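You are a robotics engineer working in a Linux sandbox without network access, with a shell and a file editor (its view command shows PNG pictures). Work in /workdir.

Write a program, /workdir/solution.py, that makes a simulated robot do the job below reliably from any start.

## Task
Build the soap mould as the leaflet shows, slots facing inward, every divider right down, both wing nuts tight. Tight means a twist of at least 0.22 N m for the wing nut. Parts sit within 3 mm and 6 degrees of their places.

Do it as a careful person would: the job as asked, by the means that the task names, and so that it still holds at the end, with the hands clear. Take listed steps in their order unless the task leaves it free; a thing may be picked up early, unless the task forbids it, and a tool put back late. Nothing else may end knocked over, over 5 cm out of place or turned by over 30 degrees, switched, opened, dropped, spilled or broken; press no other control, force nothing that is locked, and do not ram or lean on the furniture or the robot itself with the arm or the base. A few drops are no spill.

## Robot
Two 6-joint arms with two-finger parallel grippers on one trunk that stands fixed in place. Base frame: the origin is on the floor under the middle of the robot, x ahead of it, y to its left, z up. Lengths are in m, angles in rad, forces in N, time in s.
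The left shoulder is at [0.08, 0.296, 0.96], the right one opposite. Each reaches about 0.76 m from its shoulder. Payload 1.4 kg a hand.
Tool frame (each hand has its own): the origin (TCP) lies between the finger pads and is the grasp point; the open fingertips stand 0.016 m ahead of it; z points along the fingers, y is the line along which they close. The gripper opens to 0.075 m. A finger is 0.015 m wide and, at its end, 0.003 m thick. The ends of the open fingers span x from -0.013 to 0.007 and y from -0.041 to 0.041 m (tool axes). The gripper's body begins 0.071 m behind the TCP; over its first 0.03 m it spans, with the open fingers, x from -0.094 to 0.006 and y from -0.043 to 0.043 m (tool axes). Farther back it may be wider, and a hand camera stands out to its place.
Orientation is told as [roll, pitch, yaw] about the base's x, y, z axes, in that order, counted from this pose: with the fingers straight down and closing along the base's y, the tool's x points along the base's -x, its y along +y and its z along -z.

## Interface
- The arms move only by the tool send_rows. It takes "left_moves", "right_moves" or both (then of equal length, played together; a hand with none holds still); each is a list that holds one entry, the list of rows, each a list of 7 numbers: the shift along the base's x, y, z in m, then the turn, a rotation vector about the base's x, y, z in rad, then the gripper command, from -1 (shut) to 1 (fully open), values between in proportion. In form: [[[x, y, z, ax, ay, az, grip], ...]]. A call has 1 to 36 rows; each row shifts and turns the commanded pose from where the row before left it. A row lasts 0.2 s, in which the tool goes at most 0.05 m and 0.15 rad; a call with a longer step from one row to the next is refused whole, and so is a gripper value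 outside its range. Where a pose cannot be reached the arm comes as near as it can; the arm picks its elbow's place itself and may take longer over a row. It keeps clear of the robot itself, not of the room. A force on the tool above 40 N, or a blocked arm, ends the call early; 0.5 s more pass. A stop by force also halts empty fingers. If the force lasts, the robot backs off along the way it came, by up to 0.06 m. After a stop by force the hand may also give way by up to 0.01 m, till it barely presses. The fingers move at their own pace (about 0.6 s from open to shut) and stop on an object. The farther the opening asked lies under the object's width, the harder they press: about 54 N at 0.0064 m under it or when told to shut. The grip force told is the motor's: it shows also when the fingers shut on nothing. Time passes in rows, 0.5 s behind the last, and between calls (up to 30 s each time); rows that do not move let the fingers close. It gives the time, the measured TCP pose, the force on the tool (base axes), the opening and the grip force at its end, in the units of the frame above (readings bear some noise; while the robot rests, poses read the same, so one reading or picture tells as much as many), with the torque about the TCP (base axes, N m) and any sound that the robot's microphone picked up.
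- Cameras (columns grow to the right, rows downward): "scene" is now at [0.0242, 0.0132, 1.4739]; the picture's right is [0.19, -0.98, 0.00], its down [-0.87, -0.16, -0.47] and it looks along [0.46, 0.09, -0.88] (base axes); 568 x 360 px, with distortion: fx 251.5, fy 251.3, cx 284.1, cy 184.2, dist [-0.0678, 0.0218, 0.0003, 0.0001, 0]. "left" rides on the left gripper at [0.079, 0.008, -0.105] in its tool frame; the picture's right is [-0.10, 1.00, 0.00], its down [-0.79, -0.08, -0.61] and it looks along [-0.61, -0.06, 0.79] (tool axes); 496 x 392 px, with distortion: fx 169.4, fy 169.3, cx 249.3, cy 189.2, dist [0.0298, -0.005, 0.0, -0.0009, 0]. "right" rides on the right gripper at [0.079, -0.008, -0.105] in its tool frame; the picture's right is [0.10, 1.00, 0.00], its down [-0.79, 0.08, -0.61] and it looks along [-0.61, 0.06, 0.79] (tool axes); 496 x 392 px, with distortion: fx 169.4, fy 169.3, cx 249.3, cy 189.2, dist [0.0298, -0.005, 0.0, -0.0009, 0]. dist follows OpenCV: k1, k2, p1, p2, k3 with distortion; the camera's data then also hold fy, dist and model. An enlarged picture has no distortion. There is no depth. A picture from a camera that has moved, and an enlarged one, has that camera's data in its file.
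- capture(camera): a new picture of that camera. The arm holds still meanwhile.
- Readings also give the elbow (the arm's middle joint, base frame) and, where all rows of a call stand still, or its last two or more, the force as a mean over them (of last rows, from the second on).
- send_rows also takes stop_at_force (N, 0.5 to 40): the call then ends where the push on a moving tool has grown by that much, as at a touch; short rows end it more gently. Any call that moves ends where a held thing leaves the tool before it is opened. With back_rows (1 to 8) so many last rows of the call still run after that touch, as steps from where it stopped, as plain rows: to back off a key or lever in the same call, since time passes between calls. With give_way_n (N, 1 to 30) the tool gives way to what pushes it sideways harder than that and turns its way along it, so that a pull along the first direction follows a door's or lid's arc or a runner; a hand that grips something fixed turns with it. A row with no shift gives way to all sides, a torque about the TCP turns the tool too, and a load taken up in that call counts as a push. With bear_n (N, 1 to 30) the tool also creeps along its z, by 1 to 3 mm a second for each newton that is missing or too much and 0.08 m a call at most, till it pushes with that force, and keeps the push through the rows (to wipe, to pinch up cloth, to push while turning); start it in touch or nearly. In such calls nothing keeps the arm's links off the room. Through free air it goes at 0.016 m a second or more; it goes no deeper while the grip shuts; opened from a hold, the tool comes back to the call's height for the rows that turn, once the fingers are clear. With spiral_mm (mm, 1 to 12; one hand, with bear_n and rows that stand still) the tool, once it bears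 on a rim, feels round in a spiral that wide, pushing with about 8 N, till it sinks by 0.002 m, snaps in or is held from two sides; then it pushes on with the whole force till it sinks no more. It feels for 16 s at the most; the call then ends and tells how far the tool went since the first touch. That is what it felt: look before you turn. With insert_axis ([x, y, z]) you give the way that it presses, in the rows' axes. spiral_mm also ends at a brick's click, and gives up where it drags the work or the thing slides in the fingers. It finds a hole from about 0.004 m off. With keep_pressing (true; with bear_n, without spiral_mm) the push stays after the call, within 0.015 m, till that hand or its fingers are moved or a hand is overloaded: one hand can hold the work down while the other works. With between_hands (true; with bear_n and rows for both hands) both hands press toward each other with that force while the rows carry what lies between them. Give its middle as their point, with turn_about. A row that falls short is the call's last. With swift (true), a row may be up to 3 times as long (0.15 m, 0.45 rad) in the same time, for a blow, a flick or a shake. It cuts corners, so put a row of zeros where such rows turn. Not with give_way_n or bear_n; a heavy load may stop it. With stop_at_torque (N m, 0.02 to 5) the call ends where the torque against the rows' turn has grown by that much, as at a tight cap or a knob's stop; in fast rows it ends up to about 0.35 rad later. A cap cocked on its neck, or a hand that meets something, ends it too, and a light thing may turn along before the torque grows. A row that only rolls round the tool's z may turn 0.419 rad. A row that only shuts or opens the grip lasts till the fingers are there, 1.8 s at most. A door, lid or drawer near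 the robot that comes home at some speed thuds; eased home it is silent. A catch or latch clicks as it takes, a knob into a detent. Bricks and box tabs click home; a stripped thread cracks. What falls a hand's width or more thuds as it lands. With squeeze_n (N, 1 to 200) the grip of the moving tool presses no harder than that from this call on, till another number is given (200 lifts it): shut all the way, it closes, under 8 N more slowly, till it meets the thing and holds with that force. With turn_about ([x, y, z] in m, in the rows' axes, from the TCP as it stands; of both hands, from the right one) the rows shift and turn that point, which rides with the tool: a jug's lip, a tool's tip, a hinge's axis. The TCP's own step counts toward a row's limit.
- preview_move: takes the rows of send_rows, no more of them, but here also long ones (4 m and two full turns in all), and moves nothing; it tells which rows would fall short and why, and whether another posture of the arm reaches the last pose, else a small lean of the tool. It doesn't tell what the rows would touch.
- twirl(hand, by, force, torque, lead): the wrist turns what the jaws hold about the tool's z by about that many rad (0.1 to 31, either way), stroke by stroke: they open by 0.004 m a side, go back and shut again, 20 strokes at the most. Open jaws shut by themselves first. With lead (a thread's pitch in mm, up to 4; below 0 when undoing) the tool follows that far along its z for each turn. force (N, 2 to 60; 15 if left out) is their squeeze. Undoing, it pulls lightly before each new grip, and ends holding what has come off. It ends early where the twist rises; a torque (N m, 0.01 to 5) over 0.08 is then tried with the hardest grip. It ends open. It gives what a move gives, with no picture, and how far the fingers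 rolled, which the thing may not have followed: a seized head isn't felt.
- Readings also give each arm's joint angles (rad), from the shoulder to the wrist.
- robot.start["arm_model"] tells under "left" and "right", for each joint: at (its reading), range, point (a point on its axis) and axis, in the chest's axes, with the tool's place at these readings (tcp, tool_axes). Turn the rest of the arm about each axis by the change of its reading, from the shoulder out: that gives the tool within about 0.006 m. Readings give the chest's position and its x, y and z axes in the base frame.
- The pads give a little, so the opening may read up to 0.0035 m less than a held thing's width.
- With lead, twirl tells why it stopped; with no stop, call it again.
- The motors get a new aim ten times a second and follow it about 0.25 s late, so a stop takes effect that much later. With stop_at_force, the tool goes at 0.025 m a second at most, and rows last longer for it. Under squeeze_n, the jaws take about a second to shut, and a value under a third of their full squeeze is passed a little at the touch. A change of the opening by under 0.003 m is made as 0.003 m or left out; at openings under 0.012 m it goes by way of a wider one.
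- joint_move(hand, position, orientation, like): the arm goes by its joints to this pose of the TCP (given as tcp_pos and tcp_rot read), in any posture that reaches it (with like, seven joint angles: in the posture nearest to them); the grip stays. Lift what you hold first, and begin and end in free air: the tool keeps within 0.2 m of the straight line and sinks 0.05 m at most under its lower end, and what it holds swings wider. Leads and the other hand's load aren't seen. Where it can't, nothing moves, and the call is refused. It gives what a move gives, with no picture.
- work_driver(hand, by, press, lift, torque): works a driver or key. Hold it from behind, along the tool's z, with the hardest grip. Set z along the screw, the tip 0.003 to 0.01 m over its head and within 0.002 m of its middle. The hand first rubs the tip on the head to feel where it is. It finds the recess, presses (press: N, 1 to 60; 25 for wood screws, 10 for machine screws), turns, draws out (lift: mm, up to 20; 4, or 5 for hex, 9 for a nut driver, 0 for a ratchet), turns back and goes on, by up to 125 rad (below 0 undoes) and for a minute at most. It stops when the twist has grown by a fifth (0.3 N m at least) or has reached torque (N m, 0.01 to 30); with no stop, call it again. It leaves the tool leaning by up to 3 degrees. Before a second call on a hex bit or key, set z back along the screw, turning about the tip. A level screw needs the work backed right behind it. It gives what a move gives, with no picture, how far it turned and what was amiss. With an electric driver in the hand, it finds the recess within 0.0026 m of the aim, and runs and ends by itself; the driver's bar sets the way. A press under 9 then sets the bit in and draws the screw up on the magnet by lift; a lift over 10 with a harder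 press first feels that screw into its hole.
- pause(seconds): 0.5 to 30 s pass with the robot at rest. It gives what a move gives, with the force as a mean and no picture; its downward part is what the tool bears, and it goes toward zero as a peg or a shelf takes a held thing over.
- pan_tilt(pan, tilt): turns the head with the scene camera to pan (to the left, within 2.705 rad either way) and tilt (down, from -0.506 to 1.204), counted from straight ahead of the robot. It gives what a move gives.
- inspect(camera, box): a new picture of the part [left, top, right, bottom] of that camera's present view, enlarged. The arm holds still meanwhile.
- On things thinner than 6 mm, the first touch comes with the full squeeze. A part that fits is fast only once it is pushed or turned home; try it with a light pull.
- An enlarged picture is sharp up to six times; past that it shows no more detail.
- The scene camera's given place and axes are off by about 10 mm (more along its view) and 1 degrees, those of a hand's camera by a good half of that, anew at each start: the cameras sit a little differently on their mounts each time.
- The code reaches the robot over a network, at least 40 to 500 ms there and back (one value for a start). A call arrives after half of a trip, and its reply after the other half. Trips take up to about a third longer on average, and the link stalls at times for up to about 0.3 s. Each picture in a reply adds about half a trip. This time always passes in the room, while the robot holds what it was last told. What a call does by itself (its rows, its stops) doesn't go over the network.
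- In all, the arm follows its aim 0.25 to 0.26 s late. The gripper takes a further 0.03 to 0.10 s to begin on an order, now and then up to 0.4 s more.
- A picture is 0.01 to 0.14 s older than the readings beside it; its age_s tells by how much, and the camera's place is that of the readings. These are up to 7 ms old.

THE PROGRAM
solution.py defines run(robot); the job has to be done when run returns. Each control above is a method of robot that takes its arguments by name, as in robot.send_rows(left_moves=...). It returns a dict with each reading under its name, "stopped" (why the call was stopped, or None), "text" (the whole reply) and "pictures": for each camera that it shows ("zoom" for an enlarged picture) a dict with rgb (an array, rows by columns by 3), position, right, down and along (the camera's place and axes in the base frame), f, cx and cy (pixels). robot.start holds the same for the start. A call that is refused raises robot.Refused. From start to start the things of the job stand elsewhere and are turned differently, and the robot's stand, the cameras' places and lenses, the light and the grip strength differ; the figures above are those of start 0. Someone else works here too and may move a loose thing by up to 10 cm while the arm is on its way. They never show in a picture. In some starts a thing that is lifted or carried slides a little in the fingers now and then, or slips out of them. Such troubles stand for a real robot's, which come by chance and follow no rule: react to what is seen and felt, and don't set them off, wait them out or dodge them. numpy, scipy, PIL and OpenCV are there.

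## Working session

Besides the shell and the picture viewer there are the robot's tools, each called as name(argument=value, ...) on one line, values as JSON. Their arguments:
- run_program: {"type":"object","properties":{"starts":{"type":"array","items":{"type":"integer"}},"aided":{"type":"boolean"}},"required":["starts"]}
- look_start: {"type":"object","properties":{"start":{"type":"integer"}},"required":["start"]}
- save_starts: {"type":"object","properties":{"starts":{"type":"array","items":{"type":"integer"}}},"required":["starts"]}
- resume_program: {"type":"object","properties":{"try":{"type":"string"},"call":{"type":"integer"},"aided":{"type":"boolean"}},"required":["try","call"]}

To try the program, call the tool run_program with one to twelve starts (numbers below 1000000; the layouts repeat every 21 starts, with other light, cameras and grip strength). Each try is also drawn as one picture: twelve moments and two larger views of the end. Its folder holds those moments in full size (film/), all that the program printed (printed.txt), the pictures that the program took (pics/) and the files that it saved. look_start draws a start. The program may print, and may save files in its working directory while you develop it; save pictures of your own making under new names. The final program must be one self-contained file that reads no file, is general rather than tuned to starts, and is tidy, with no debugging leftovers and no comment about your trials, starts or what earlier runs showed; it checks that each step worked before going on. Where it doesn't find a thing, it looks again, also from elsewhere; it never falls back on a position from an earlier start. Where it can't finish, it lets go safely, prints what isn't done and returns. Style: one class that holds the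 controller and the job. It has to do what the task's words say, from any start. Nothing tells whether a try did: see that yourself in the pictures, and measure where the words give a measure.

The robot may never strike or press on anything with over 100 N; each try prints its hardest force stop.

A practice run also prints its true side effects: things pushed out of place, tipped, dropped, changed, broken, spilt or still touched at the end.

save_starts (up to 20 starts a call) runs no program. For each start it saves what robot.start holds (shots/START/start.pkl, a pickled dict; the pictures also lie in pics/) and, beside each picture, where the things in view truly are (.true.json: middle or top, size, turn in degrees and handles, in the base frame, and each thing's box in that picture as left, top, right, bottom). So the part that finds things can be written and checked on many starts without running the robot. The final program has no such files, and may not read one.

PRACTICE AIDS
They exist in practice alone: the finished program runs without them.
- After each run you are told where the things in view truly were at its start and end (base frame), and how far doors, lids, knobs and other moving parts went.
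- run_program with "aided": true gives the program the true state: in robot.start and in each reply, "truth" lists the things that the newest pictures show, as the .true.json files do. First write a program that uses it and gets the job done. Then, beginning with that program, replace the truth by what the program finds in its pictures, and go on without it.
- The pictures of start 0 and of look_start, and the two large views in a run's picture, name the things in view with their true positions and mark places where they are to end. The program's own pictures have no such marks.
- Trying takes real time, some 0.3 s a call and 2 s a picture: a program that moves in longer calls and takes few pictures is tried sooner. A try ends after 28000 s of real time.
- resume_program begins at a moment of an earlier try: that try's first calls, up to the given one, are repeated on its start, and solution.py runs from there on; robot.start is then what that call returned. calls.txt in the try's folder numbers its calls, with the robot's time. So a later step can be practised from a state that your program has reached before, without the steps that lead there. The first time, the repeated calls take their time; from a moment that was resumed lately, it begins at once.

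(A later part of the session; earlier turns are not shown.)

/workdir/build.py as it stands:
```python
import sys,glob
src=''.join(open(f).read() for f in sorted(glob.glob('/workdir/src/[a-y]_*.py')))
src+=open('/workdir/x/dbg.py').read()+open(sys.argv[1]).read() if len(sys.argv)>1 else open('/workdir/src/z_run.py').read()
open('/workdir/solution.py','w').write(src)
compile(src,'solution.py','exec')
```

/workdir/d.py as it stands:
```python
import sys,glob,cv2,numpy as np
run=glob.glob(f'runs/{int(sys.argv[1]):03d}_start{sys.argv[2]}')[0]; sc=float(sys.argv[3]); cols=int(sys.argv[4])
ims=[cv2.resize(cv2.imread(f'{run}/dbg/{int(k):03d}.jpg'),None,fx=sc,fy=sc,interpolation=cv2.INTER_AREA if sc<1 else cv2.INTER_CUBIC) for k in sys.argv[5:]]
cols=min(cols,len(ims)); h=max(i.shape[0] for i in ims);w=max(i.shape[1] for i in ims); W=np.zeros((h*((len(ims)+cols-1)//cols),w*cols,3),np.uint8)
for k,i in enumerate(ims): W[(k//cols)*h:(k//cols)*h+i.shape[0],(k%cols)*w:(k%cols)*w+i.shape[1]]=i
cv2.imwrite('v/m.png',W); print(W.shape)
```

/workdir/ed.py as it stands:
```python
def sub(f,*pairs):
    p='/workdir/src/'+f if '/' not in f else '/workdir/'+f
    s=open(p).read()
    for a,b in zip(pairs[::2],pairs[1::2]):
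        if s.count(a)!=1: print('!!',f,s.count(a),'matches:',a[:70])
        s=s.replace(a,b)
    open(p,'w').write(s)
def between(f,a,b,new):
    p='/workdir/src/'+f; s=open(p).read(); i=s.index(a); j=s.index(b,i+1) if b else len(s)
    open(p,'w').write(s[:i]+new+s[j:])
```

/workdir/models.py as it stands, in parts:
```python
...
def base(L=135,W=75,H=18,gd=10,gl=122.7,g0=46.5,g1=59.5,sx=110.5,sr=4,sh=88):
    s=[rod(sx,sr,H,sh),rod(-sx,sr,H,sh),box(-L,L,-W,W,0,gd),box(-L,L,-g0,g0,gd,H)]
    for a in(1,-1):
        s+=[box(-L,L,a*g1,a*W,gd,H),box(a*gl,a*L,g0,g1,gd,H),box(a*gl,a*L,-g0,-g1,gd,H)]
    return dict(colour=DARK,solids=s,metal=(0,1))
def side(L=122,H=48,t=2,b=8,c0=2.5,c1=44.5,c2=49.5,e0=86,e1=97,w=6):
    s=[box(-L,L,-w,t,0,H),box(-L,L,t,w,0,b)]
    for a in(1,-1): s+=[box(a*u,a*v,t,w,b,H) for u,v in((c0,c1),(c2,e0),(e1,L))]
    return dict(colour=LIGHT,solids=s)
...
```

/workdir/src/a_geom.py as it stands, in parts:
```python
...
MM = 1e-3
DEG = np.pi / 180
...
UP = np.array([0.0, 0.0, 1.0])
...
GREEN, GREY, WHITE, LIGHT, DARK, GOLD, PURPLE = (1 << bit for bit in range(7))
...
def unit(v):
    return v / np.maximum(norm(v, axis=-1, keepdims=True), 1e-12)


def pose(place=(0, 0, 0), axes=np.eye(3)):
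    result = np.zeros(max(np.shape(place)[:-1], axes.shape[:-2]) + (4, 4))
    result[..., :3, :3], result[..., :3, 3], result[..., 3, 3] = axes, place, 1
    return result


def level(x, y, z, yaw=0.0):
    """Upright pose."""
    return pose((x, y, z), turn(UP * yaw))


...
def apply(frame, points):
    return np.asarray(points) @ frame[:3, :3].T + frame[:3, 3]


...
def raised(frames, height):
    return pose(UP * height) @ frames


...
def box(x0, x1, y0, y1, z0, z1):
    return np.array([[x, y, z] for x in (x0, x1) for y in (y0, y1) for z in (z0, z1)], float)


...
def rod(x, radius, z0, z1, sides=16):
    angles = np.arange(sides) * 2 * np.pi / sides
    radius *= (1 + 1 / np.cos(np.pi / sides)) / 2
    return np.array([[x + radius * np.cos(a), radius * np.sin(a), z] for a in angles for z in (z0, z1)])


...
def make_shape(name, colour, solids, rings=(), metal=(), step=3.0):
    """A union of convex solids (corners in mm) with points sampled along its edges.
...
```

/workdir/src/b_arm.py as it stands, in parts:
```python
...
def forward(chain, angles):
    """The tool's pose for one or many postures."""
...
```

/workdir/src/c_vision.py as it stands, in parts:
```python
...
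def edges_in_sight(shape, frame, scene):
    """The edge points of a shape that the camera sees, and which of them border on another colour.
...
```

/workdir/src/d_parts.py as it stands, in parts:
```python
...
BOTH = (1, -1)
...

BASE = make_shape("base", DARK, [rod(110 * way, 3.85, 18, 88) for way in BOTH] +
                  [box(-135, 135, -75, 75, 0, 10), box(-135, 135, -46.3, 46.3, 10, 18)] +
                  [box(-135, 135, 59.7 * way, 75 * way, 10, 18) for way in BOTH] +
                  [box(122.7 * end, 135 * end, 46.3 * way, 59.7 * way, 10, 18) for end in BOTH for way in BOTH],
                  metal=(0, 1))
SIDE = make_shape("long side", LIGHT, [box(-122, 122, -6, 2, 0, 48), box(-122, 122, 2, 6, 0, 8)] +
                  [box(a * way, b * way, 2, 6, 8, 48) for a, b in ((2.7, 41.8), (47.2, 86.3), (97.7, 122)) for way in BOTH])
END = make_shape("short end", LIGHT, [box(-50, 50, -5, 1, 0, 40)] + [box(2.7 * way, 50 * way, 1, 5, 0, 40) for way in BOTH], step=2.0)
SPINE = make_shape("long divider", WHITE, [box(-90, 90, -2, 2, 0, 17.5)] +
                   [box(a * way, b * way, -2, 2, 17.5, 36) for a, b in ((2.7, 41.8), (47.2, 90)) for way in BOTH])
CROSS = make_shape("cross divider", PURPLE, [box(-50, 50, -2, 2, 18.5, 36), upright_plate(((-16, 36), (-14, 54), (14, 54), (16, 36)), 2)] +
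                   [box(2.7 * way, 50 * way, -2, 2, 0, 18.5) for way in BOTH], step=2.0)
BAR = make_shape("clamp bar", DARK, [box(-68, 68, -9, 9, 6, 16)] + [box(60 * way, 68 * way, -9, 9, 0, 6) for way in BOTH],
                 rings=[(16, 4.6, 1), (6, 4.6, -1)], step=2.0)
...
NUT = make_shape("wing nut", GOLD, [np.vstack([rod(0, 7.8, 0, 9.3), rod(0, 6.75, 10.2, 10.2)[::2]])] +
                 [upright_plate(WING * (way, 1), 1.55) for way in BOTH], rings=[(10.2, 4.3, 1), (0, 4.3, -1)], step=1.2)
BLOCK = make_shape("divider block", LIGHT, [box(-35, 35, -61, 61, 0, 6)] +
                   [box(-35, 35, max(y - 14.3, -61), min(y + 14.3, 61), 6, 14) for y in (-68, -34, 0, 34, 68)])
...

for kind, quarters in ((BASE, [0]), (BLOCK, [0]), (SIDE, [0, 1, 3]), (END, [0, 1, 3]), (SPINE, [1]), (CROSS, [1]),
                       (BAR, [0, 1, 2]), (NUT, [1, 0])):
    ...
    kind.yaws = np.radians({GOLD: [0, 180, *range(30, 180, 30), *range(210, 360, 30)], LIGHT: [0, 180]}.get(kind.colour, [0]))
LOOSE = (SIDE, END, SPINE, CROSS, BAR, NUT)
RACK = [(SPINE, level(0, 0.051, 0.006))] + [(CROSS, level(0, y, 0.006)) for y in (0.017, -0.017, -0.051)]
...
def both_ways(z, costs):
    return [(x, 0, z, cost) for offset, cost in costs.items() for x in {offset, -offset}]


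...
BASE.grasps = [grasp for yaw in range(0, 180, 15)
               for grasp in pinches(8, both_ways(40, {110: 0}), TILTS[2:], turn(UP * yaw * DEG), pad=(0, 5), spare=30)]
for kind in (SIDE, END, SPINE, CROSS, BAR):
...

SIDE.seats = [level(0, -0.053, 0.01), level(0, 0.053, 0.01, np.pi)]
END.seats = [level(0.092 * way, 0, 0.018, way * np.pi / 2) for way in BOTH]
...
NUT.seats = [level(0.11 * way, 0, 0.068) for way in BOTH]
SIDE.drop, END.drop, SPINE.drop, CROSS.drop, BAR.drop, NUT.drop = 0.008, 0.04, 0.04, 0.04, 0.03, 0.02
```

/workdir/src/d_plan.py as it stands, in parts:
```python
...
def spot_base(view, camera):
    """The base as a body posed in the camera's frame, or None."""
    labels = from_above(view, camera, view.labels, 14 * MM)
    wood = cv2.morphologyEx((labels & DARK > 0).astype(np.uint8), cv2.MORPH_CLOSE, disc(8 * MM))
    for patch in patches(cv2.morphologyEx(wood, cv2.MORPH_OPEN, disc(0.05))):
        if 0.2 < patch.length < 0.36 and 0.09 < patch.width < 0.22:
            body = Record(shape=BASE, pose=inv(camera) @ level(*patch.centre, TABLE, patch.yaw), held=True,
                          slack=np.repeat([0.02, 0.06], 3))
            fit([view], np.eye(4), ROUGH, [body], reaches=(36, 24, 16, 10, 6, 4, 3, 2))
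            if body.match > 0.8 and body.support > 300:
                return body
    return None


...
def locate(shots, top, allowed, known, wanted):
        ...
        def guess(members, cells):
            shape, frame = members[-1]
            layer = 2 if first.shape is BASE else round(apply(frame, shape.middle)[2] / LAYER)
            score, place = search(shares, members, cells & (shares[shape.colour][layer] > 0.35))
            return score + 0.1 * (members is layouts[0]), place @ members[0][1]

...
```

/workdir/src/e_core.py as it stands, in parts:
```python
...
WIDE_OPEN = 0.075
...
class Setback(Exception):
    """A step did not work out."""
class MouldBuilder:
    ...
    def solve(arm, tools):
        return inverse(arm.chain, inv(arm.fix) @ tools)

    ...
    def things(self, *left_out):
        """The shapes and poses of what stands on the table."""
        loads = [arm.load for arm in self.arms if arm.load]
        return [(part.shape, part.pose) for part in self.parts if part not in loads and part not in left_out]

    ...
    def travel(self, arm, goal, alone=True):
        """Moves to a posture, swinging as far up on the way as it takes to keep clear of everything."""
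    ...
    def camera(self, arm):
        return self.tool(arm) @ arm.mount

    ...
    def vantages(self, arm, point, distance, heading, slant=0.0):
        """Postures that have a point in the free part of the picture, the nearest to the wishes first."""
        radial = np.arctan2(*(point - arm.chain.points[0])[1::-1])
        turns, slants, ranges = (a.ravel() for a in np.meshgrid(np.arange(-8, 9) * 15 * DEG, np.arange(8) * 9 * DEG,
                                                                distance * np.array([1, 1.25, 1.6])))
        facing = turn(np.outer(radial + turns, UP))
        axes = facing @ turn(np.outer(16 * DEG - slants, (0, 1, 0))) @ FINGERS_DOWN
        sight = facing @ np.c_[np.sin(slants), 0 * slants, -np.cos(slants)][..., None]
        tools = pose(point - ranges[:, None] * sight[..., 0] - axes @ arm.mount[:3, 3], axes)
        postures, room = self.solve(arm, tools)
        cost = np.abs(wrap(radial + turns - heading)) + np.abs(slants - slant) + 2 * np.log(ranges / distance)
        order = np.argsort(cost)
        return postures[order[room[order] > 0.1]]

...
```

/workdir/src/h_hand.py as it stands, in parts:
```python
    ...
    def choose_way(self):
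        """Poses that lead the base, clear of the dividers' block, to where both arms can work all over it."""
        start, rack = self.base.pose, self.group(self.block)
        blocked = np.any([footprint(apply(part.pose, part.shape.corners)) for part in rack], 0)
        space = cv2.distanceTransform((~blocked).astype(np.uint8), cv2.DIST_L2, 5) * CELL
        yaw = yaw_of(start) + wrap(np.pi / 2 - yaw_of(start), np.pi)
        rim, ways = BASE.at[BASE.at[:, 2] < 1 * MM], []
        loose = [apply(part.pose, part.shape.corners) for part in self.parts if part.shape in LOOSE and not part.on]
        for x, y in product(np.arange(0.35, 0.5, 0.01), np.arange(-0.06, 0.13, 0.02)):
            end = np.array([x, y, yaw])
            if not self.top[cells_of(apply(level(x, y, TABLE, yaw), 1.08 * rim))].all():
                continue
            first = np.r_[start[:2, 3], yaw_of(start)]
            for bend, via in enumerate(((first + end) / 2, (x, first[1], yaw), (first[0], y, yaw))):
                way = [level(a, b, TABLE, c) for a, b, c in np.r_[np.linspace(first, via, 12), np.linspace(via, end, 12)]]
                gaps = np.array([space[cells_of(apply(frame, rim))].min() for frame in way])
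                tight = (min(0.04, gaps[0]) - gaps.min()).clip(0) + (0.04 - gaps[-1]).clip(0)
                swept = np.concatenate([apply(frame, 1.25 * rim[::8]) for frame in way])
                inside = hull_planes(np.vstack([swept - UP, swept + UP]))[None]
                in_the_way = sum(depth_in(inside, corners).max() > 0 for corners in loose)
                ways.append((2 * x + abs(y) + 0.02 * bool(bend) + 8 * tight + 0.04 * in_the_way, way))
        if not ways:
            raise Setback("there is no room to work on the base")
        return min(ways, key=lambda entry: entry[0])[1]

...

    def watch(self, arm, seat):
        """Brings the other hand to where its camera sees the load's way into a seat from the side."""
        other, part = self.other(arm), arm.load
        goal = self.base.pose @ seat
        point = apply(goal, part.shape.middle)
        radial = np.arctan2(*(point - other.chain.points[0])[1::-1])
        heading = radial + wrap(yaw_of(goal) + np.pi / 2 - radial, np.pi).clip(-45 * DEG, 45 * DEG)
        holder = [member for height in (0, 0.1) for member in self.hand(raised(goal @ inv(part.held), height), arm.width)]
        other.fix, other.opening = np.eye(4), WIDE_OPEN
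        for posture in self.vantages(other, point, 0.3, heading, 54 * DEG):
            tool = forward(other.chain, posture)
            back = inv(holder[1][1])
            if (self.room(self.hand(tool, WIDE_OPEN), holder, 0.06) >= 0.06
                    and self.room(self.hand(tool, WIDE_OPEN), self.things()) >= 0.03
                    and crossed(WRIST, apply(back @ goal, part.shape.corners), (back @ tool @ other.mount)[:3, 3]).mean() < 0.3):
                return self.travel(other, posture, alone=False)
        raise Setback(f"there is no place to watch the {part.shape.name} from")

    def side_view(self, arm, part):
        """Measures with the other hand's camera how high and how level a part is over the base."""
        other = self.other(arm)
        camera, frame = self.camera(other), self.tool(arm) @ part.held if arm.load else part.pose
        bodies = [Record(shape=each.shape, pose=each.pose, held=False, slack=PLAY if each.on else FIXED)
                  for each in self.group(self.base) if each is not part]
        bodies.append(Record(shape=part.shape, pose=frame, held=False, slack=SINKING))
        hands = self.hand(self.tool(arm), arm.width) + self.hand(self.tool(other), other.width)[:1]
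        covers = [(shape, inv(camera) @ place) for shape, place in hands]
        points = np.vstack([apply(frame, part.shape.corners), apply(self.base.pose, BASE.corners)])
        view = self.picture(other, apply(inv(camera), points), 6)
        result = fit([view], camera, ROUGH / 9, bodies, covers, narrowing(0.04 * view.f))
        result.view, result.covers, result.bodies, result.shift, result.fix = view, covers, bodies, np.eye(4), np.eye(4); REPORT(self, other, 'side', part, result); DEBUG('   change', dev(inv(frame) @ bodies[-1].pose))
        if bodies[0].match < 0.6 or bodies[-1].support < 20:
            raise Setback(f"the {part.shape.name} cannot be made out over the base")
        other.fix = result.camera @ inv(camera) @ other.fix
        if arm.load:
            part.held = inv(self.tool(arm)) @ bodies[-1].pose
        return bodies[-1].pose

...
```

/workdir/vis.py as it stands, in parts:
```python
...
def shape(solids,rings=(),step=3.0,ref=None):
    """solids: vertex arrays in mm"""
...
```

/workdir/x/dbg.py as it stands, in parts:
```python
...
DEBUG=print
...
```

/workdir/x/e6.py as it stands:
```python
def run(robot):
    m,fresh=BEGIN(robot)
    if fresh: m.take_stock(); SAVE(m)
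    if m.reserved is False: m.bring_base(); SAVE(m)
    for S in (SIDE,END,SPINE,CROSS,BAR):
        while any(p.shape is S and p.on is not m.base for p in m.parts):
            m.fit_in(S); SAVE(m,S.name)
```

View /workdir/v/m.png

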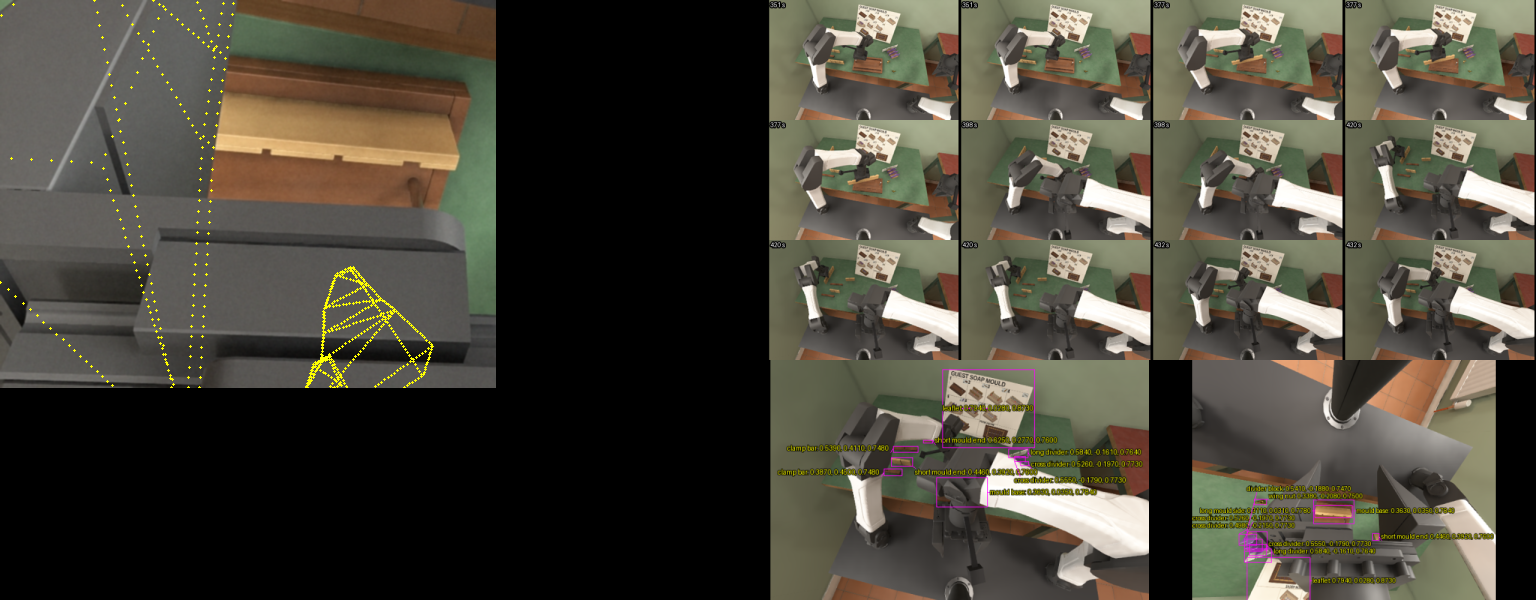

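```bash
cd /workdir && export OMP_NUM_THREADS=1 OPENBLAS_NUM_THREADS=1 && cat ed.py && cat > /tmp/p.py <<'E'
from ed import *
between('src/d_parts.py','BASE = make_shape(','SIDE = make_shape(','''BASE = make_shape("base", DARK, [rod(110 * way, 3.85, 22, 88) for way in BOTH] +
                  [box(-135, 135, -75, 75, 4, 14), box(-135, 135, -46.3, 46.3, 14, 22)] +
                  [box(-135, 135, 59.7 * way, 75 * way, 14, 22) for way in BOTH] +
                  [box(122.7 * end, 135 * end, 46.3 * way, 59.7 * way, 14, 22) for end in BOTH for way in BOTH],
                  metal=(0, 1))
''')
between('src/d_parts.py','SIDE.seats =','SIDE.drop,','''SIDE.seats = [level(0, -0.053, 0.014), level(0, 0.053, 0.014, np.pi)]
END.seats = [level(0.092 * way, 0, 0.022, way * np.pi / 2) for way in BOTH]
SPINE.seats = [level(0, 0, 0.022)]
CROSS.seats = [level(x, 0, 0.022, np.pi / 2) for x in (0.0445, 0, -0.0445)]
BAR.seats = [level(0.11 * way, 0, 0.056, np.pi / 2) for way in BOTH]
NUT.seats = [level(0.11 * way, 0, 0.072) for way in BOTH]
''')
sub('src/d_parts.py','both_ways(40, {110: 0})','both_ways(44, {110: 0})',
 '''for kind, quarters in ((BASE, [0]), (BLOCK, [0]),''','''for kind, quarters in ((BLOCK, [0]),''',
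 '''LOOSE = (''','''BASE.rests, BASE.yaws = [np.eye(4)], np.zeros(1)
LOOSE = (''')
sub('src/d_plan.py','view.labels, 14 * MM)','view.labels, 18 * MM)','layer = 2 if first','layer = 3 if first')
sub('src/h_hand.py','BASE.at[:, 2] < 1 * MM','BASE.at[:, 2] < 5 * MM')
sub('src/e_core.py','''        tools = pose(point - ranges[:, None] * sight[..., 0] - axes @ arm.mount[:3, 3], axes)
        postures, room = self.solve(arm, tools)
''','''        eyes = point - ranges[:, None] * sight[..., 0]
        postures, room = self.solve(arm, pose(eyes - axes @ arm.mount[:3, 3], axes))
        room[eyes[:, 0] < 0.1] = 0  # too near the trunk
''')
between('src/h_hand.py','    def watch(','    def side_view(','''    def watch(self, arm, seat):
        """Brings the other hand to where its camera sees the load's way into a seat from the side."""
        other, part = self.other(arm), arm.load
        goal = self.base.pose @ seat
        point = apply(goal, part.shape.middle + UP * part.shape.drop / 2)
        radial = np.arctan2(*(point - other.chain.points[0])[1::-1])
        low, high = (self.hand(raised(goal @ inv(part.held), height), arm.width, part) for height in (0, 0.1))
        other.fix, other.opening, options = np.eye(4), WIDE_OPEN, []
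        for posture in self.vantages(other, point, 0.3, radial, 54 * DEG):
            tool = forward(other.chain, posture)
            hand = self.hand(tool, WIDE_OPEN)
            if self.room(hand, low + high, 0.05) >= 0.05 and self.room(hand, self.things()) >= 0.03:
                back = inv(tool @ other.mount)
                scene = [(shape, back @ frame) for shape, frame in self.things() + low + hand[:1]]
                seen = edges_in_sight(part.shape, back @ goal, scene)[0]
                options.append((len(seen) * norm(unit(point - inv(back)[:3, 3])[:2]) ** 2, posture))
                if len(options) == 12:
                    break
        if not options:
            raise Setback(f"there is no place to watch the {part.shape.name} from")
        self.travel(other, max(options, key=lambda option: option[0])[1], alone=False)
        DEBUG('  watch', np.array([o[0] for o in options]).round(), self.camera(other)[:3, 3], (self.posture(other) - max(options, key=lambda option: option[0])[1]) / DEG)

''')
E
PYTHONPATH=. python3 /tmp/p.py && python3 build.py x/e6.py
```

```text
def sub(f,*pairs):
    p='/workdir/src/'+f if '/' not in f else '/workdir/'+f
    s=open(p).read()
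    for a,b in zip(pairs[::2],pairs[1::2]):
        if s.count(a)!=1: print('!!',f,s.count(a),'matches:',a[:70])
        s=s.replace(a,b)
    open(p,'w').write(s)
def between(f,a,b,new):
    p='/workdir/src/'+f; s=open(p).read(); i=s.index(a); j=s.index(b,i+1) if b else len(s)
    open(p,'w').write(s[:i]+new+s[j:])Traceback (most recent call last):
  File "/tmp/p.py", line 2, in <module>
    between('src/d_parts.py','BASE = make_shape(','SIDE = make_shape(','''BASE = make_shape("base", DARK, [rod(110 * way, 3.85, 22, 88) for way in BOTH] +
    ~~~~~~~^^^^^^^^^^^^^^^^^^^^^^^^^^^^^^^^^^^^^^^^^^^^^^^^^^^^^^^^^^^^^^^^^^^^^^^^^^^^^^^^^^^^^^^^^^^^^^^^^^^^^^^^^^^^^^^^^^^^^^^^^^^^^^^^^^^^^^^^^^^^^^^
                      [box(-135, 135, -75, 75, 4, 14), box(-135, 135, -46.3, 46.3, 14, 22)] +
                      ^^^^^^^^^^^^^^^^^^^^^^^^^^^^^^^^^^^^^^^^^^^^^^^^^^^^^^^^^^^^^^^^^^^^^^^
    ...<2 lines>...
                      metal=(0, 1))
                      ^^^^^^^^^^^^^
    ''')
    ^^^^
  File "/workdir/ed.py", line 9, in between
    p='/workdir/src/'+f; s=open(p).read(); i=s.index(a); j=s.index(b,i+1) if b else len(s)
                           ~~~~^^^
FileNotFoundError: [Errno 2] No such file or directory: '/workdir/src/src/d_parts.py'
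```

run_program(starts=[0], aided=true)

```text
start 0: the program crashed; ended at 435 s after 266 calls; force stops 0; side effects: mould side is still touched; picture: runs/021_start0/film.png
truly, at the start (base frame, m): mould base middle [0.509, 0.13, 0.784], turned -90.0 degrees; long mould side middle [0.327, 0.382, 0.764], turned 92.0 degrees; short mould end middle [0.462, 0.316, 0.76], turned -31.0 degrees; clamp bar middle [0.351, 0.126, 0.748], turned 139.0 degrees; long mould side middle [0.65, 0.533, 0.764], turned 178.0 degrees; short mould end middle [0.625, 0.277, 0.76], turned -76.0 degrees; clamp bar middle [0.539, 0.411, 0.748], turned 6.0 degrees; long divider middle [0.584, -0.161, 0.764], turned -58.0 degrees; cross divider middle [0.498, -0.215, 0.773], turned -58.0 degrees; cross divider middle [0.526, -0.197, 0.773], turned -58.0 degrees; cross divider middle [0.555, -0.179, 0.773], turned -58.0 degrees; wing nut middle [0.384, 0.007, 0.747], turned 160.0 degrees; wing nut middle [0.429, -0.157, 0.747], turned -32.0 degrees; divider block middle [0.541, -0.188, 0.747], turned -58.0 degrees
truly, at the end (base frame, m): mould base middle [0.363, 0.034, 0.784], turned -87.0 degrees; long mould side middle [0.31, 0.031, 0.778], turned -87.0 degrees; short mould end middle [0.419, 0.362, 0.76], turned -29.0 degrees; clamp bar middle [0.418, 0.483, 0.748], turned -180.0 degrees; short mould end middle [0.625, 0.277, 0.76], turned -76.0 degrees; clamp bar middle [0.539, 0.411, 0.748], turned 6.0 degrees; long divider middle [0.584, -0.161, 0.764], turned -58.0 degrees; cross divider middle [0.498, -0.215, 0.773], turned -58.0 degrees; cross divider middle [0.526, -0.197, 0.773], turned -58.0 degrees; cross divider middle [0.555, -0.179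, 0.773], turned -58.0 degrees; wing nut middle [0.339, -0.21, 0.75], turned 90.0 degrees; divider block middle [0.541, -0.188, 0.747], turned -58.0 degrees; leaflet middle [0.794, 0.028, 0.873], turned -100.0 degrees
1 -6.3  0.5  0.5  0. ]
#49 look l BASE z6.0 1.00/513 0.75/116 shift [-0.4 -0.1  0. ] fix [-0.1  0.1  0.2] held [ 0.5 -0.  -0.1  0.6 -0.1 -0. ]
  from [-0.2 -0.5  9.7  0.1  0.1 -0.2]
#50 side r SIDE z4.3 0.99/344 0.93/124 shift [0. 0. 0.] fix [0. 0. 0.]
   change [-0.2 -0.  -1.4  0.2  0.2 -0. ]
  at [0.3 0.4 0.1 0.3 0.  0.1] [-0.1 -0.3  0.5]
#51 side r SIDE z4.3 0.99/344 0.93/124 shift [0. 0. 0.] fix [0. 0. 0.]
   change [ 0.1  0.   0.   0.1  0.1 -0. ]
  at [ 0.3  0.6 -0.2  0.3  0.2  0.1] [ 1.3 -1.5  4.9]
#52 side r SIDE z4.3 0.98/487 0.96/154 shift [0. 0. 0.] fix [0. 0. 0.]
   change [ 0.5 -0.   0.1  0.2 -0.  -0. ]
  at [ 0.5 -0.   0.1  0.2 -0.  -0. ] [ 2.6  0.  -1.8]
== saved long side call 246 t 404.4
  scores [238.54 111.39  16.19  12.01 -40.14 -41.13]
#53 examine l SIDE z1.8 1.00/403 shift [7.2 3.9 1. ] fix [ 0.8 -0.4  0.1]
  scores [240.33 135.28 107.1  105.78]
#54 examine l SIDE z2.0 1.00/406 shift [-0.   0.1 -0. ] fix [ 0.  -0.2  0.1]
plan long side [1.83] left slop (0, 0) tip [62.13 -0.   44.36] tilt [30, 30] to [411.68  32.98 750.  ] 92
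#55 look l SIDE z1.7 1.00/207 shift [-0.6  1.9 -0.1] fix [-0.2 -0.1 -0.1]
#56 look l SIDE z1.9 0.99/277 shift [-0.1 -0.9  0.1] fix [ 1.3 -0.7 -0. ]
  approach miss [-2.2  0.  -1.7 -0.1 -0.2 -0.2] [2.2 1.3 0.3]
  width 0.0114 0.012
#57 load l SIDE z2.0 0.98/125 shift [0. 0. 0.] fix [0. 0. 0.] held [-0.7  0.3 -0.2 -0.1  0.3 -0.2]
#58 load l SIDE z2.0 0.88/109 shift [0. 0. 0.] fix [0. 0. 0.] held [ 0.3 -0.   0.3  0.1 -0.1 -0.1]
#59 look l BASE z1.5 0.88/383 0.84/340 0.92/136 shift [ 0.7 -2.2 -0.1] fix [-1.7  0.1 -0.1] held [-0.3 -0.1 -0.1 -0.2  0.1  0.2]
#60 side r SIDE z4.2 0.58/231 0.94/138 0.00/0 shift [0. 0. 0.] fix [0. 0. 0.]
   change [ 0.  0.  0. -0.  0. -0.]
Traceback (most recent call last):
  File "solution.py", line 1479, in run
    m.fit_in(S); SAVE(m,S.name)
    ~~~~~~~~^^^
  File "solution.py", line 1427, in fit_in
    self.insert(plan.arm, seats[plan.index])
    ~~~~~~~~~~~^^^^^^^^^^^^^^^^^^^^^^^^^^^^^
  File "solution.py", line 1400, in insert
    self.side_view(arm, part)
    ~~~~~~~~~~~~~~^^^^^^^^^^^
  File "solution.py", line 1367, in side_view
    raise Setback(f"the {part.shape.name} cannot be made out over the base")
<run_path>.Setback: the long side cannot be made out over the base
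```

```bash
cd /workdir && export OMP_NUM_THREADS=1 OPENBLAS_NUM_THREADS=1 && sed -i "s#p='/workdir/src/'+f; s=open#p='/workdir/src/'+f if '/' not in f else '/workdir/'+f; s=open#" ed.py && grep -c "22, 88" src/d_parts.py; ls /tmp/p.py && PYTHONPATH=. python3 /tmp/p.py && python3 build.py x/e6.py && grep -c "22, 88" solution.py && grep -n "too near the trunk" solution.py
```

```text
0
/tmp/p.py
1
891:        room[eyes[:, 0] < 0.1] = 0  # too near the trunk
```

run_program(starts=[0], aided=true)

```text
start 0: the program crashed; ended at 609 s after 364 calls; force stops 0; side effects: mould spine is still touched; picture: runs/022_start0/film.png
truly, at the start (base frame, m): mould base middle [0.509, 0.13, 0.784], turned -90.0 degrees; long mould side middle [0.327, 0.382, 0.764], turned 92.0 degrees; short mould end middle [0.462, 0.316, 0.76], turned -31.0 degrees; clamp bar middle [0.351, 0.126, 0.748], turned 139.0 degrees; long mould side middle [0.65, 0.533, 0.764], turned 178.0 degrees; short mould end middle [0.625, 0.277, 0.76], turned -76.0 degrees; clamp bar middle [0.539, 0.411, 0.748], turned 6.0 degrees; long divider middle [0.584, -0.161, 0.764], turned -58.0 degrees; cross divider middle [0.498, -0.215, 0.773], turned -58.0 degrees; cross divider middle [0.526, -0.197, 0.773], turned -58.0 degrees; cross divider middle [0.555, -0.179, 0.773], turned -58.0 degrees; wing nut middle [0.384, 0.007, 0.747], turned 160.0 degrees; wing nut middle [0.429, -0.157, 0.747], turned -32.0 degrees; divider block middle [0.541, -0.188, 0.747], turned -58.0 degrees
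truly, at the end (base frame, m): mould base middle [0.363, 0.034, 0.784], turned -88.0 degrees; long mould side middle [0.31, 0.032, 0.778], turned -88.0 degrees; short mould end middle [0.366, -0.058, 0.782], turned 2.0 degrees; clamp bar middle [0.383, 0.479, 0.748], turned -180.0 degrees; long mould side middle [0.416, 0.035, 0.778], turned 92.0 degrees; short mould end middle [0.361, 0.125, 0.782], turned -178.0 degrees; clamp bar middle [0.539, 0.411, 0.748], turned 6.0 degrees; long divider middle [0.362, 0.031, 0.847], turned 92.0 degrees; cross divider middle [0.497, -0.216, 0.773], turned -58.0 degrees; cross divider middle [0.526, -0.197, 0.773], turned -58.0 degrees; cross divider middle [0.555, -0.179, 0.773], turned -58.0 degrees; wing nut middle [0.337, -0.21, 0.75], turned 92.0 degrees; wing nut middle [0.429, -0.157, 0.747], turned -32.0 degrees; divider block middle [0.54, -0.188, 0.747], turned -58.0 degrees; leaflet middle [0.794, 0.028, 0.873], turned -100.0 degrees
-0.1  0.1  0.  -0.1]
  from [-0.2 -0.2 42.3  0.2  0.  -0.1]
#86 side r END z1.6 1.00/246 0.94/138 1.00/257 0.00/5 0.64/175 shift [0. 0. 0.] fix [0. 0. 0.]
   change [ 0.2  0.   0.4 -0.1  0.5 -0. ]
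  at [ 0.3  0.2 30.9 -0.   0.5  0.1] [ 0.5  0.4 -0.1]
#87 side r END z1.6 1.00/216 0.98/147 1.00/236 0.00/5 0.50/129 shift [0. 0. 0.] fix [0. 0. 0.]
   change [ 0.5 -0.   0.4 -0.1 -0.6 -0. ]
  at [-0.7  1.1  0.7  0.2 -0.4 -0.1] [-0.9  1.5  4.1]
#88 side r END z1.6 1.00/220 0.96/146 1.00/267 0.00/5 0.88/151 shift [0. 0. 0.] fix [0. 0. 0.]
   change [-0.9  0.  -0.3 -0.  -0.2 -0. ]
  at [-0.9  0.  -0.3 -0.  -0.2 -0. ] [ 0.4 -0.6 -0.5]
== saved short end call 348 t 578.6
  scores [533.14 169.55]
#89 examine r BLOCK z2.4 0.89/123 1.00/217 0.98/188 0.97/186 0.99/188 shift [-0.7  1.4  0.9] fix [ 1.1  0.3 -0. ]
  scores [523.63 523.6  170.34 169.4 ]
#90 examine r BLOCK z2.7 0.83/121 0.99/218 0.95/185 0.98/185 0.98/185 shift [ 0.1  0.  -0.1] fix [0.1 0.1 0. ]
plan long divider [3.36 5.37] right slop (0, 0) tip [-29.13   0.    35.36] tilt [30, 30] to [360.35  29.85 762.  ] 91
#91 look r SPINE z1.8 0.89/120 1.00/191 0.78/158 0.91/185 0.88/147 shift [ 0.9  0.5 -0.1] fix [ 0.2  0.1 -0.3]
#92 look r SPINE z2.1 0.90/111 0.99/200 0.71/144 0.89/179 0.94/67 shift [0.5 0.8 0.1] fix [-0.6  0.1  0. ]
  approach miss [-1.4  0.1  0.1  0.  -0.1  0.1] [2.4 0.4 0.2]
  width 0.003 0.004
#93 load r SPINE z2.2 1.00/100 shift [0. 0. 0.] fix [0. 0. 0.] held [ 1.  -0.3 -0.4 -0.5 -1.3 -0.1]
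#94 load r SPINE z2.1 0.45/67 shift [0. 0. 0.] fix [0. 0. 0.] held [-0.1  0.1 -0.2  0.2  0.4 -0. ]
#95 look r BASE z1.2 0.00/88 0.85/214 1.00/231 0.93/111 0.92/107 0.48/69 shift [0.1 0.2 0.1] fix [-0.1 -0.1 -0.1] held [-0.1 -0.1 -0.  -0.   0.  -0. ]
Traceback (most recent call last):
  File "solution.py", line 1486, in run
    m.fit_in(S); SAVE(m,S.name)
    ~~~~~~~~^^^
  File "solution.py", line 1434, in fit_in
    self.insert(plan.arm, seats[plan.index])
    ~~~~~~~~~~~^^^^^^^^^^^^^^^^^^^^^^^^^^^^^
  File "solution.py", line 1405, in insert
    self.sight_seat(arm, seat, (6 * MM, 2 * DEG))
    ~~~~~~~~~~~~~~~^^^^^^^^^^^^^^^^^^^^^^^^^^^^^^
  File "solution.py", line 1392, in sight_seat
    raise Setback("the base is no longer in its place")
<run_path>.Setback: the base is no longer in its place
```

```bash
cd /workdir && sed -n '/saved  call 2/,$p' runs/022_start0/printed.txt | grep -v "scores\|examine" | sed 's/shift \[0. 0. 0.\] fix \[0. 0. 0.\]//' | cut -c1-170 | head -120; python3 d.py 022 0 1 3 73 74 86 87 94 95
```

```text
== saved  call 213 t 357.4
plan long side [0.8] left slop (0, 0) tip [-54.   0.  46.] tilt [0, 0] to [307.77  26.81 754.  ] -89
#43 look l SIDE z1.8 1.00/237 shift [ 0.5 -2.  -0. ] fix [-1.2 -0.  -0.1]
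#44 look l SIDE z1.8 0.94/214 shift [0.1 0.5 0. ] fix [ 1.2 -0.1 -0.1]
  approach miss [-0.8 -0.6 -0.4  0.2  0.   0.2] [-0.3  0.2  0.5]
  width 0.0116 0.012
#45 load l SIDE z1.6 0.96/85  held [ 0.2  0.1  6.1 -0.7  0.2 -0.4]
#46 load l SIDE z1.6 0.78/71  held [-0.1  0.   2.1 -0.  -0.3  0. ]
#47 look l BASE z1.3 0.98/489 0.75/68 shift [-1.7  1.6 -0.2] fix [-1.   0.2  0.1] held [-0.  0.  0.  0.  0. -0.]
  watch [108. 138.  69.  93. 126.  70.  97.  68. 123.  73.  92. 168.] [ 0.35 -0.27  1.01] [-0.16 -0.41 -0.27  0.51 -0.42  0.57]
#48 side r SIDE z2.3 0.88/654 0.86/298 
   change [ 0.4 -0.2 -6.   0.7  1.  -0.1]
#49 look l BASE z6.1 0.89/480 0.77/79 shift [0.4 0.3 0.1] fix [0.2 0.1 0. ] held [-0.1 -0.1  0.1 -0.1  0.  -0.1]
  from [-0.3  0.5  9.5  0.  -0.  -0. ]
#50 side r SIDE z2.5 0.93/676 0.81/226 
   change [ 0.7 -0.7 -0.3  0.5 -0.3 -0.1]
  at [ 0.5  0.2  4.8  0.9 -0.2 -0.2] [ 0.3 -2.2  3.3]
#51 look l BASE z6.0 0.99/453 0.74/85 shift [0.3 0.6 0.1] fix [-0.1  0.1  0.1] held [-0.7  0.5  0.  -0.5  0.   0.1]
  from [ 0.1 -0.4  9.7 -0.  -0.1  0. ]
#52 side r SIDE z2.5 0.94/680 0.82/258 
   change [ 0.4 -0.5 -2.1  0.5 -0.6  0. ]
  at [ 0.2 -0.2  1.9  0.7 -0.5  0. ] [ 1.2 -2.4  2.9]
#53 side r SIDE z2.5 0.95/674 0.92/189 
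   change [-0.4 -0.1 -0.5  0.3 -0.1 -0. ]
  at [-0.2  0.3  0.3  0.5 -0.1  0.1] [-0.9  0.7  4.2]
#54 side r SIDE z2.5 0.99/740 0.97/303 
   change [-1.   0.1  0.1  0.2  0.1  0.1]
  at [-1.   0.1  0.1  0.2  0.1  0.1] [ 0.4 -1.1 -0.7]
== saved long side call 252 t 419.8
plan long side [1.83] left slop (0, 0) tip [62.13 -0.   44.36] tilt [30, 30] to [412.81  31.76 754.  ] 91
#57 look l SIDE z1.8 1.00/216 shift [-1.6  2.4  0.3] fix [-2.3 -0.2 -0.1]
#58 look l SIDE z1.9 0.99/273 shift [ 1.4 -0.2  0.1] fix [ 0.  -0.7  0.1]
  approach miss [ 0.3  1.2  0.5 -0.1 -0.2  0.1] [-4.2 -1.8  0.3]
  width 0.0114 0.012
#59 load l SIDE z2.0 1.00/109  held [-0.6  0.7 -0.1 -0.2  0.  -0.5]
#60 load l SIDE z2.0 0.87/95  held [ 0.3  0.1  0.2  0.3 -0.1 -0. ]
#61 look l BASE z1.5 0.85/365 0.98/364 0.81/89 shift [ 0.5 -1.9 -0.2] fix [-0.1  0.1 -0.2] held [-0.   0.2  0.   0.1  0.   0. ]
  watch [245. 293. 314. 245. 306. 190. 306. 232. 268. 129. 272. 175.] [ 0.18 -0.1   0.92] [-0.38 -0.35 -0.67  1.    0.53  0.09]
#62 side r SIDE z2.1 1.00/704 0.97/202 0.98/421 
   change [ 0.3 -0.2  0.2 -0.3 -0.2 -0. ]
#63 look l BASE z6.0 0.97/270 0.97/211 0.87/124 shift [1.1 0.6 0.3] fix [-0.5  0.1 -0.1] held [-0.  -0.1  0.   0.  -0.   0. ]
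  from [ 0.2  0.9  9.7  0.1 -0.1 -0. ]
#64 side r SIDE z2.2 0.98/441 0.96/202 0.98/343 
   change [ 0.4 -0.1 -0.1  0.   0.2 -0. ]
  at [-0.1 -0.3  0.3 -0.   0.3 -0.2] [-0.6 -0.6  1.6]
#65 side r SIDE z2.2 0.98/450 0.98/203 0.97/345 
   change [ 0.3 -0.1  0.2  0.  -0.2 -0. ]
  at [-0.1 -0.3 -0.  -0.2  0.1 -0.2] [-0.5  0.   3.4]
#66 side r SIDE z2.2 0.99/449 0.98/203 0.99/384 
   change [-0.1 -0.2  0.1  0.1  0.  -0.1]
  at [-0.1 -0.2  0.1  0.1  0.  -0.1] [ 0.3  0.5 -1.5]
== saved long side call 286 t 473.4
plan short end [4.4 7. ] left slop (0, 0) tip [-32.53   0.    40.38] tilt [20, 20] to [363.69 -62.67 762.  ] 1
#67 look l END z3.2 0.95/194 shift [0.1 2.2 0.4] fix [-0.1 -0.2 -0.2]
#68 look l END z3.4 0.94/203 shift [ 0.3 -0.5 -0.2] fix [ 0.5 -0.1 -0. ]
  approach miss [-0.3 -1.1 -0.2  0.1  0.1 -0.2] [ 0.  -0.3  1.3]
  width 0.0089 0.01
#69 load l END z3.2 0.99/118  held [ 0.7 -0.1 -0.6  0.4 -0.9 -0.3]
#70 load l END z3.2 0.84/97  held [ 0.1  0.  -0.1 -0.  -0.1 -0. ]
#71 look l BASE z1.5 0.87/462 0.92/185 1.00/312 0.95/104 shift [-2.5 -2.2 -0.1] fix [-2.1  0.6 -0.1] held [-0.3 -0.2  0.  -0.3 -0.  -0.2]
  watch [50. 62. 61. 54. 66. 60. 49. 61.] [ 0.24 -0.38  0.97] [-0.65  0.63 -0.85  0.98 -0.12 -0.44]
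#72 side r END z3.9 0.74/503 0.96/219 0.95/164 0.81/169 
   change [-1.2  0.2  1.   0.2  0.7  0.1]
#73 look l BASE z6.0 0.84/143 0.96/153 1.00/132 0.99/144 shift [0.4 0.7 0.1] fix [ 0.3 -0.1  0. ] held [ 0.4  0.  -0.1 -0.1  0.   0.1]
  from [-1.4  0.5 40.4  0.   0.1 -0. ]
#74 side r END z3.9 0.75/474 0.95/209 0.98/130 0.82/154 
   change [-0.6  0.2 -0.2  0.2 -0.3  0.1]
  at [-0.1  0.7 31.   0.  -0.4  0.1] [-0.7  0.7 -0.2]
#75 side r END z3.9 0.81/444 0.98/218 1.00/133 0.90/111 
   change [-0.1  0.1  1.1  0.5  0.1 -0. ]
  at [ 0.3 -0.7  0.9  0.2 -0.  -0.1] [-1.   0.5  2.3]
#76 side r END z3.9 0.73/513 0.98/218 1.00/210 0.52/111 
   change [ 0.4  0.1  0.3  0.2 -0.   0. ]
  at [ 0.4  0.1  0.3  0.2 -0.   0. ] [-1.4  1.  -2.7]
== saved short end call 317 t 527.1
plan short end [ 8.64 11.16] left slop (0, 15) tip [-21.   0.  41.] tilt [0, 0] to [356.95 119.82 762.  ] -179
#79 look l END z2.6 0.99/196 shift [2.1 3.3 0.4] fix [-1.1 -0.2  0.4]
#80 look l END z2.5 0.97/178 shift [ 0.  -1.1 -0.1] fix [ 0.1 -0.1  0.1]
  approach miss [ 0.2 -0.2  1.8  0.2 -0.1  0.1] [-0.4  0.2 -0.6]
  width 0.0091 0.01
#81 load l END z2.3 0.85/117  held [-0.  -0.1  0.1 -0.3  0.3 -0.1]
#82 load l END z2.3 0.72/98  held [ 0.2 -0.   0.2  0.   0.1 -0.1]
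#83 look l BASE z1.6 0.99/285 0.96/177 1.00/287 0.89/160 0.85/105 shift [ 0.3  1.4 -0.2] fix [ 0.  -0.1 -0.1] held [ 0.   0.  -0.   0.1  0.   0.1]
  watch [113.  93. 111. 112.  93.  93. 113.  71.  71. 110.  93. 113.] [ 0.27 -0.13  0.94] [-0.27 -0.19 -0.53  0.38 -0.26  0.3 ]
#84 side r END z1.6 1.00/266 0.95/150 0.99/314 0.00/5 0.99/226 
   change [ 1.  -0.   1.3 -0.1 -0.3 -0.1]
#85 look l BASE z6.1 0.98/155 0.93/75 1.00/190 0.00/0 0.91/151 shift [0.8 0.6 0.1] fix [-0.3 -0.   0.1] held [-0.  -0.1 -0.1  0.1  0.  -0.1]
  from [-0.2 -0.2 42.3  0.2  0.  -0.1]
#86 side r END z1.6 1.00/246 0.94/138 1.00/257 0.00/5 0.64/175 
   change [ 0.2  0.   0.4 -0.1  0.5 -0. ]
  at [ 0.3  0.2 30.9 -0.   0.5  0.1] [ 0.5  0.4 -0.1]
#87 side r END z1.6 1.00/216 0.98/147 1.00/236 0.00/5 0.50/129 
   change [ 0.5 -0.   0.4 -0.1 -0.6 -0. ]
  at [-0.7  1.1  0.7  0.2 -0.4 -0.1] [-0.9  1.5  4.1]
#88 side r END z1.6 1.00/220 0.96/146 1.00/267 0.00/5 0.88/151 
   change [-0.9  0.  -0.3 -0.  -0.2 -0. ]
  at [-0.9  0.  -0.3 -0.  -0.2 -0. ] [ 0.4 -0.6 -0.5]
== saved short end call 348 t 578.6
plan long divider [3.36 5.37] right slop (0, 0) tip [-29.13   0.    35.36] tilt [30, 30] to [360.35  29.85 762.  ] 91
#91 look r SPINE z1.8 0.89/120 1.00/191 0.78/158 0.91/185 0.88/147 shift [ 0.9  0.5 -0.1] fix [ 0.2  0.1 -0.3]
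#92 look r SPINE z2.1 0.90/111 0.99/200 0.71/144 0.89/179 0.94/67 shift [0.5 0.8 0.1] fix [-0.6  0.1  0. ]
  approach miss [-1.4  0.1  0.1  0.  -0.1  0.1] [2.4 0.4 0.2]
  width 0.003 0.004
#93 load r SPINE z2.2 1.00/100  held [ 1.  -0.3 -0.4 -0.5 -1.3 -0.1]
#94 load r SPINE z2.1 0.45/67  held [-0.1  0.1 -0.2  0.2  0.4 -0. ]
#95 look r BASE z1.2 0.00/88 0.85/214 1.00/231 0.93/111 0.92/107 0.48/69 shift [0.1 0.2 0.1] fix [-0.1 -0.1 -0.1] held [-0.1 -0.1 -0.  -0.   0.  -0. ]
Traceback (most recent call last):
  File "solution.py", line 1486, in run
    m.fit_in(S); SAVE(m,S.name)
    ~~~~~~~~^^^
  File "solution.py", line 1434, in fit_in
    self.insert(plan.arm, seats[plan.index])
    ~~~~~~~~~~~^^^^^^^^^^^^^^^^^^^^^^^^^^^^^
  File "solution.py", line 1405, in insert
    self.sight_seat(arm, seat, (6 * MM, 2 * DEG))
    ~~~~~~~~~~~~~~~^^^^^^^^^^^^^^^^^^^^^^^^^^^^^^
(776, 1488, 3)
```

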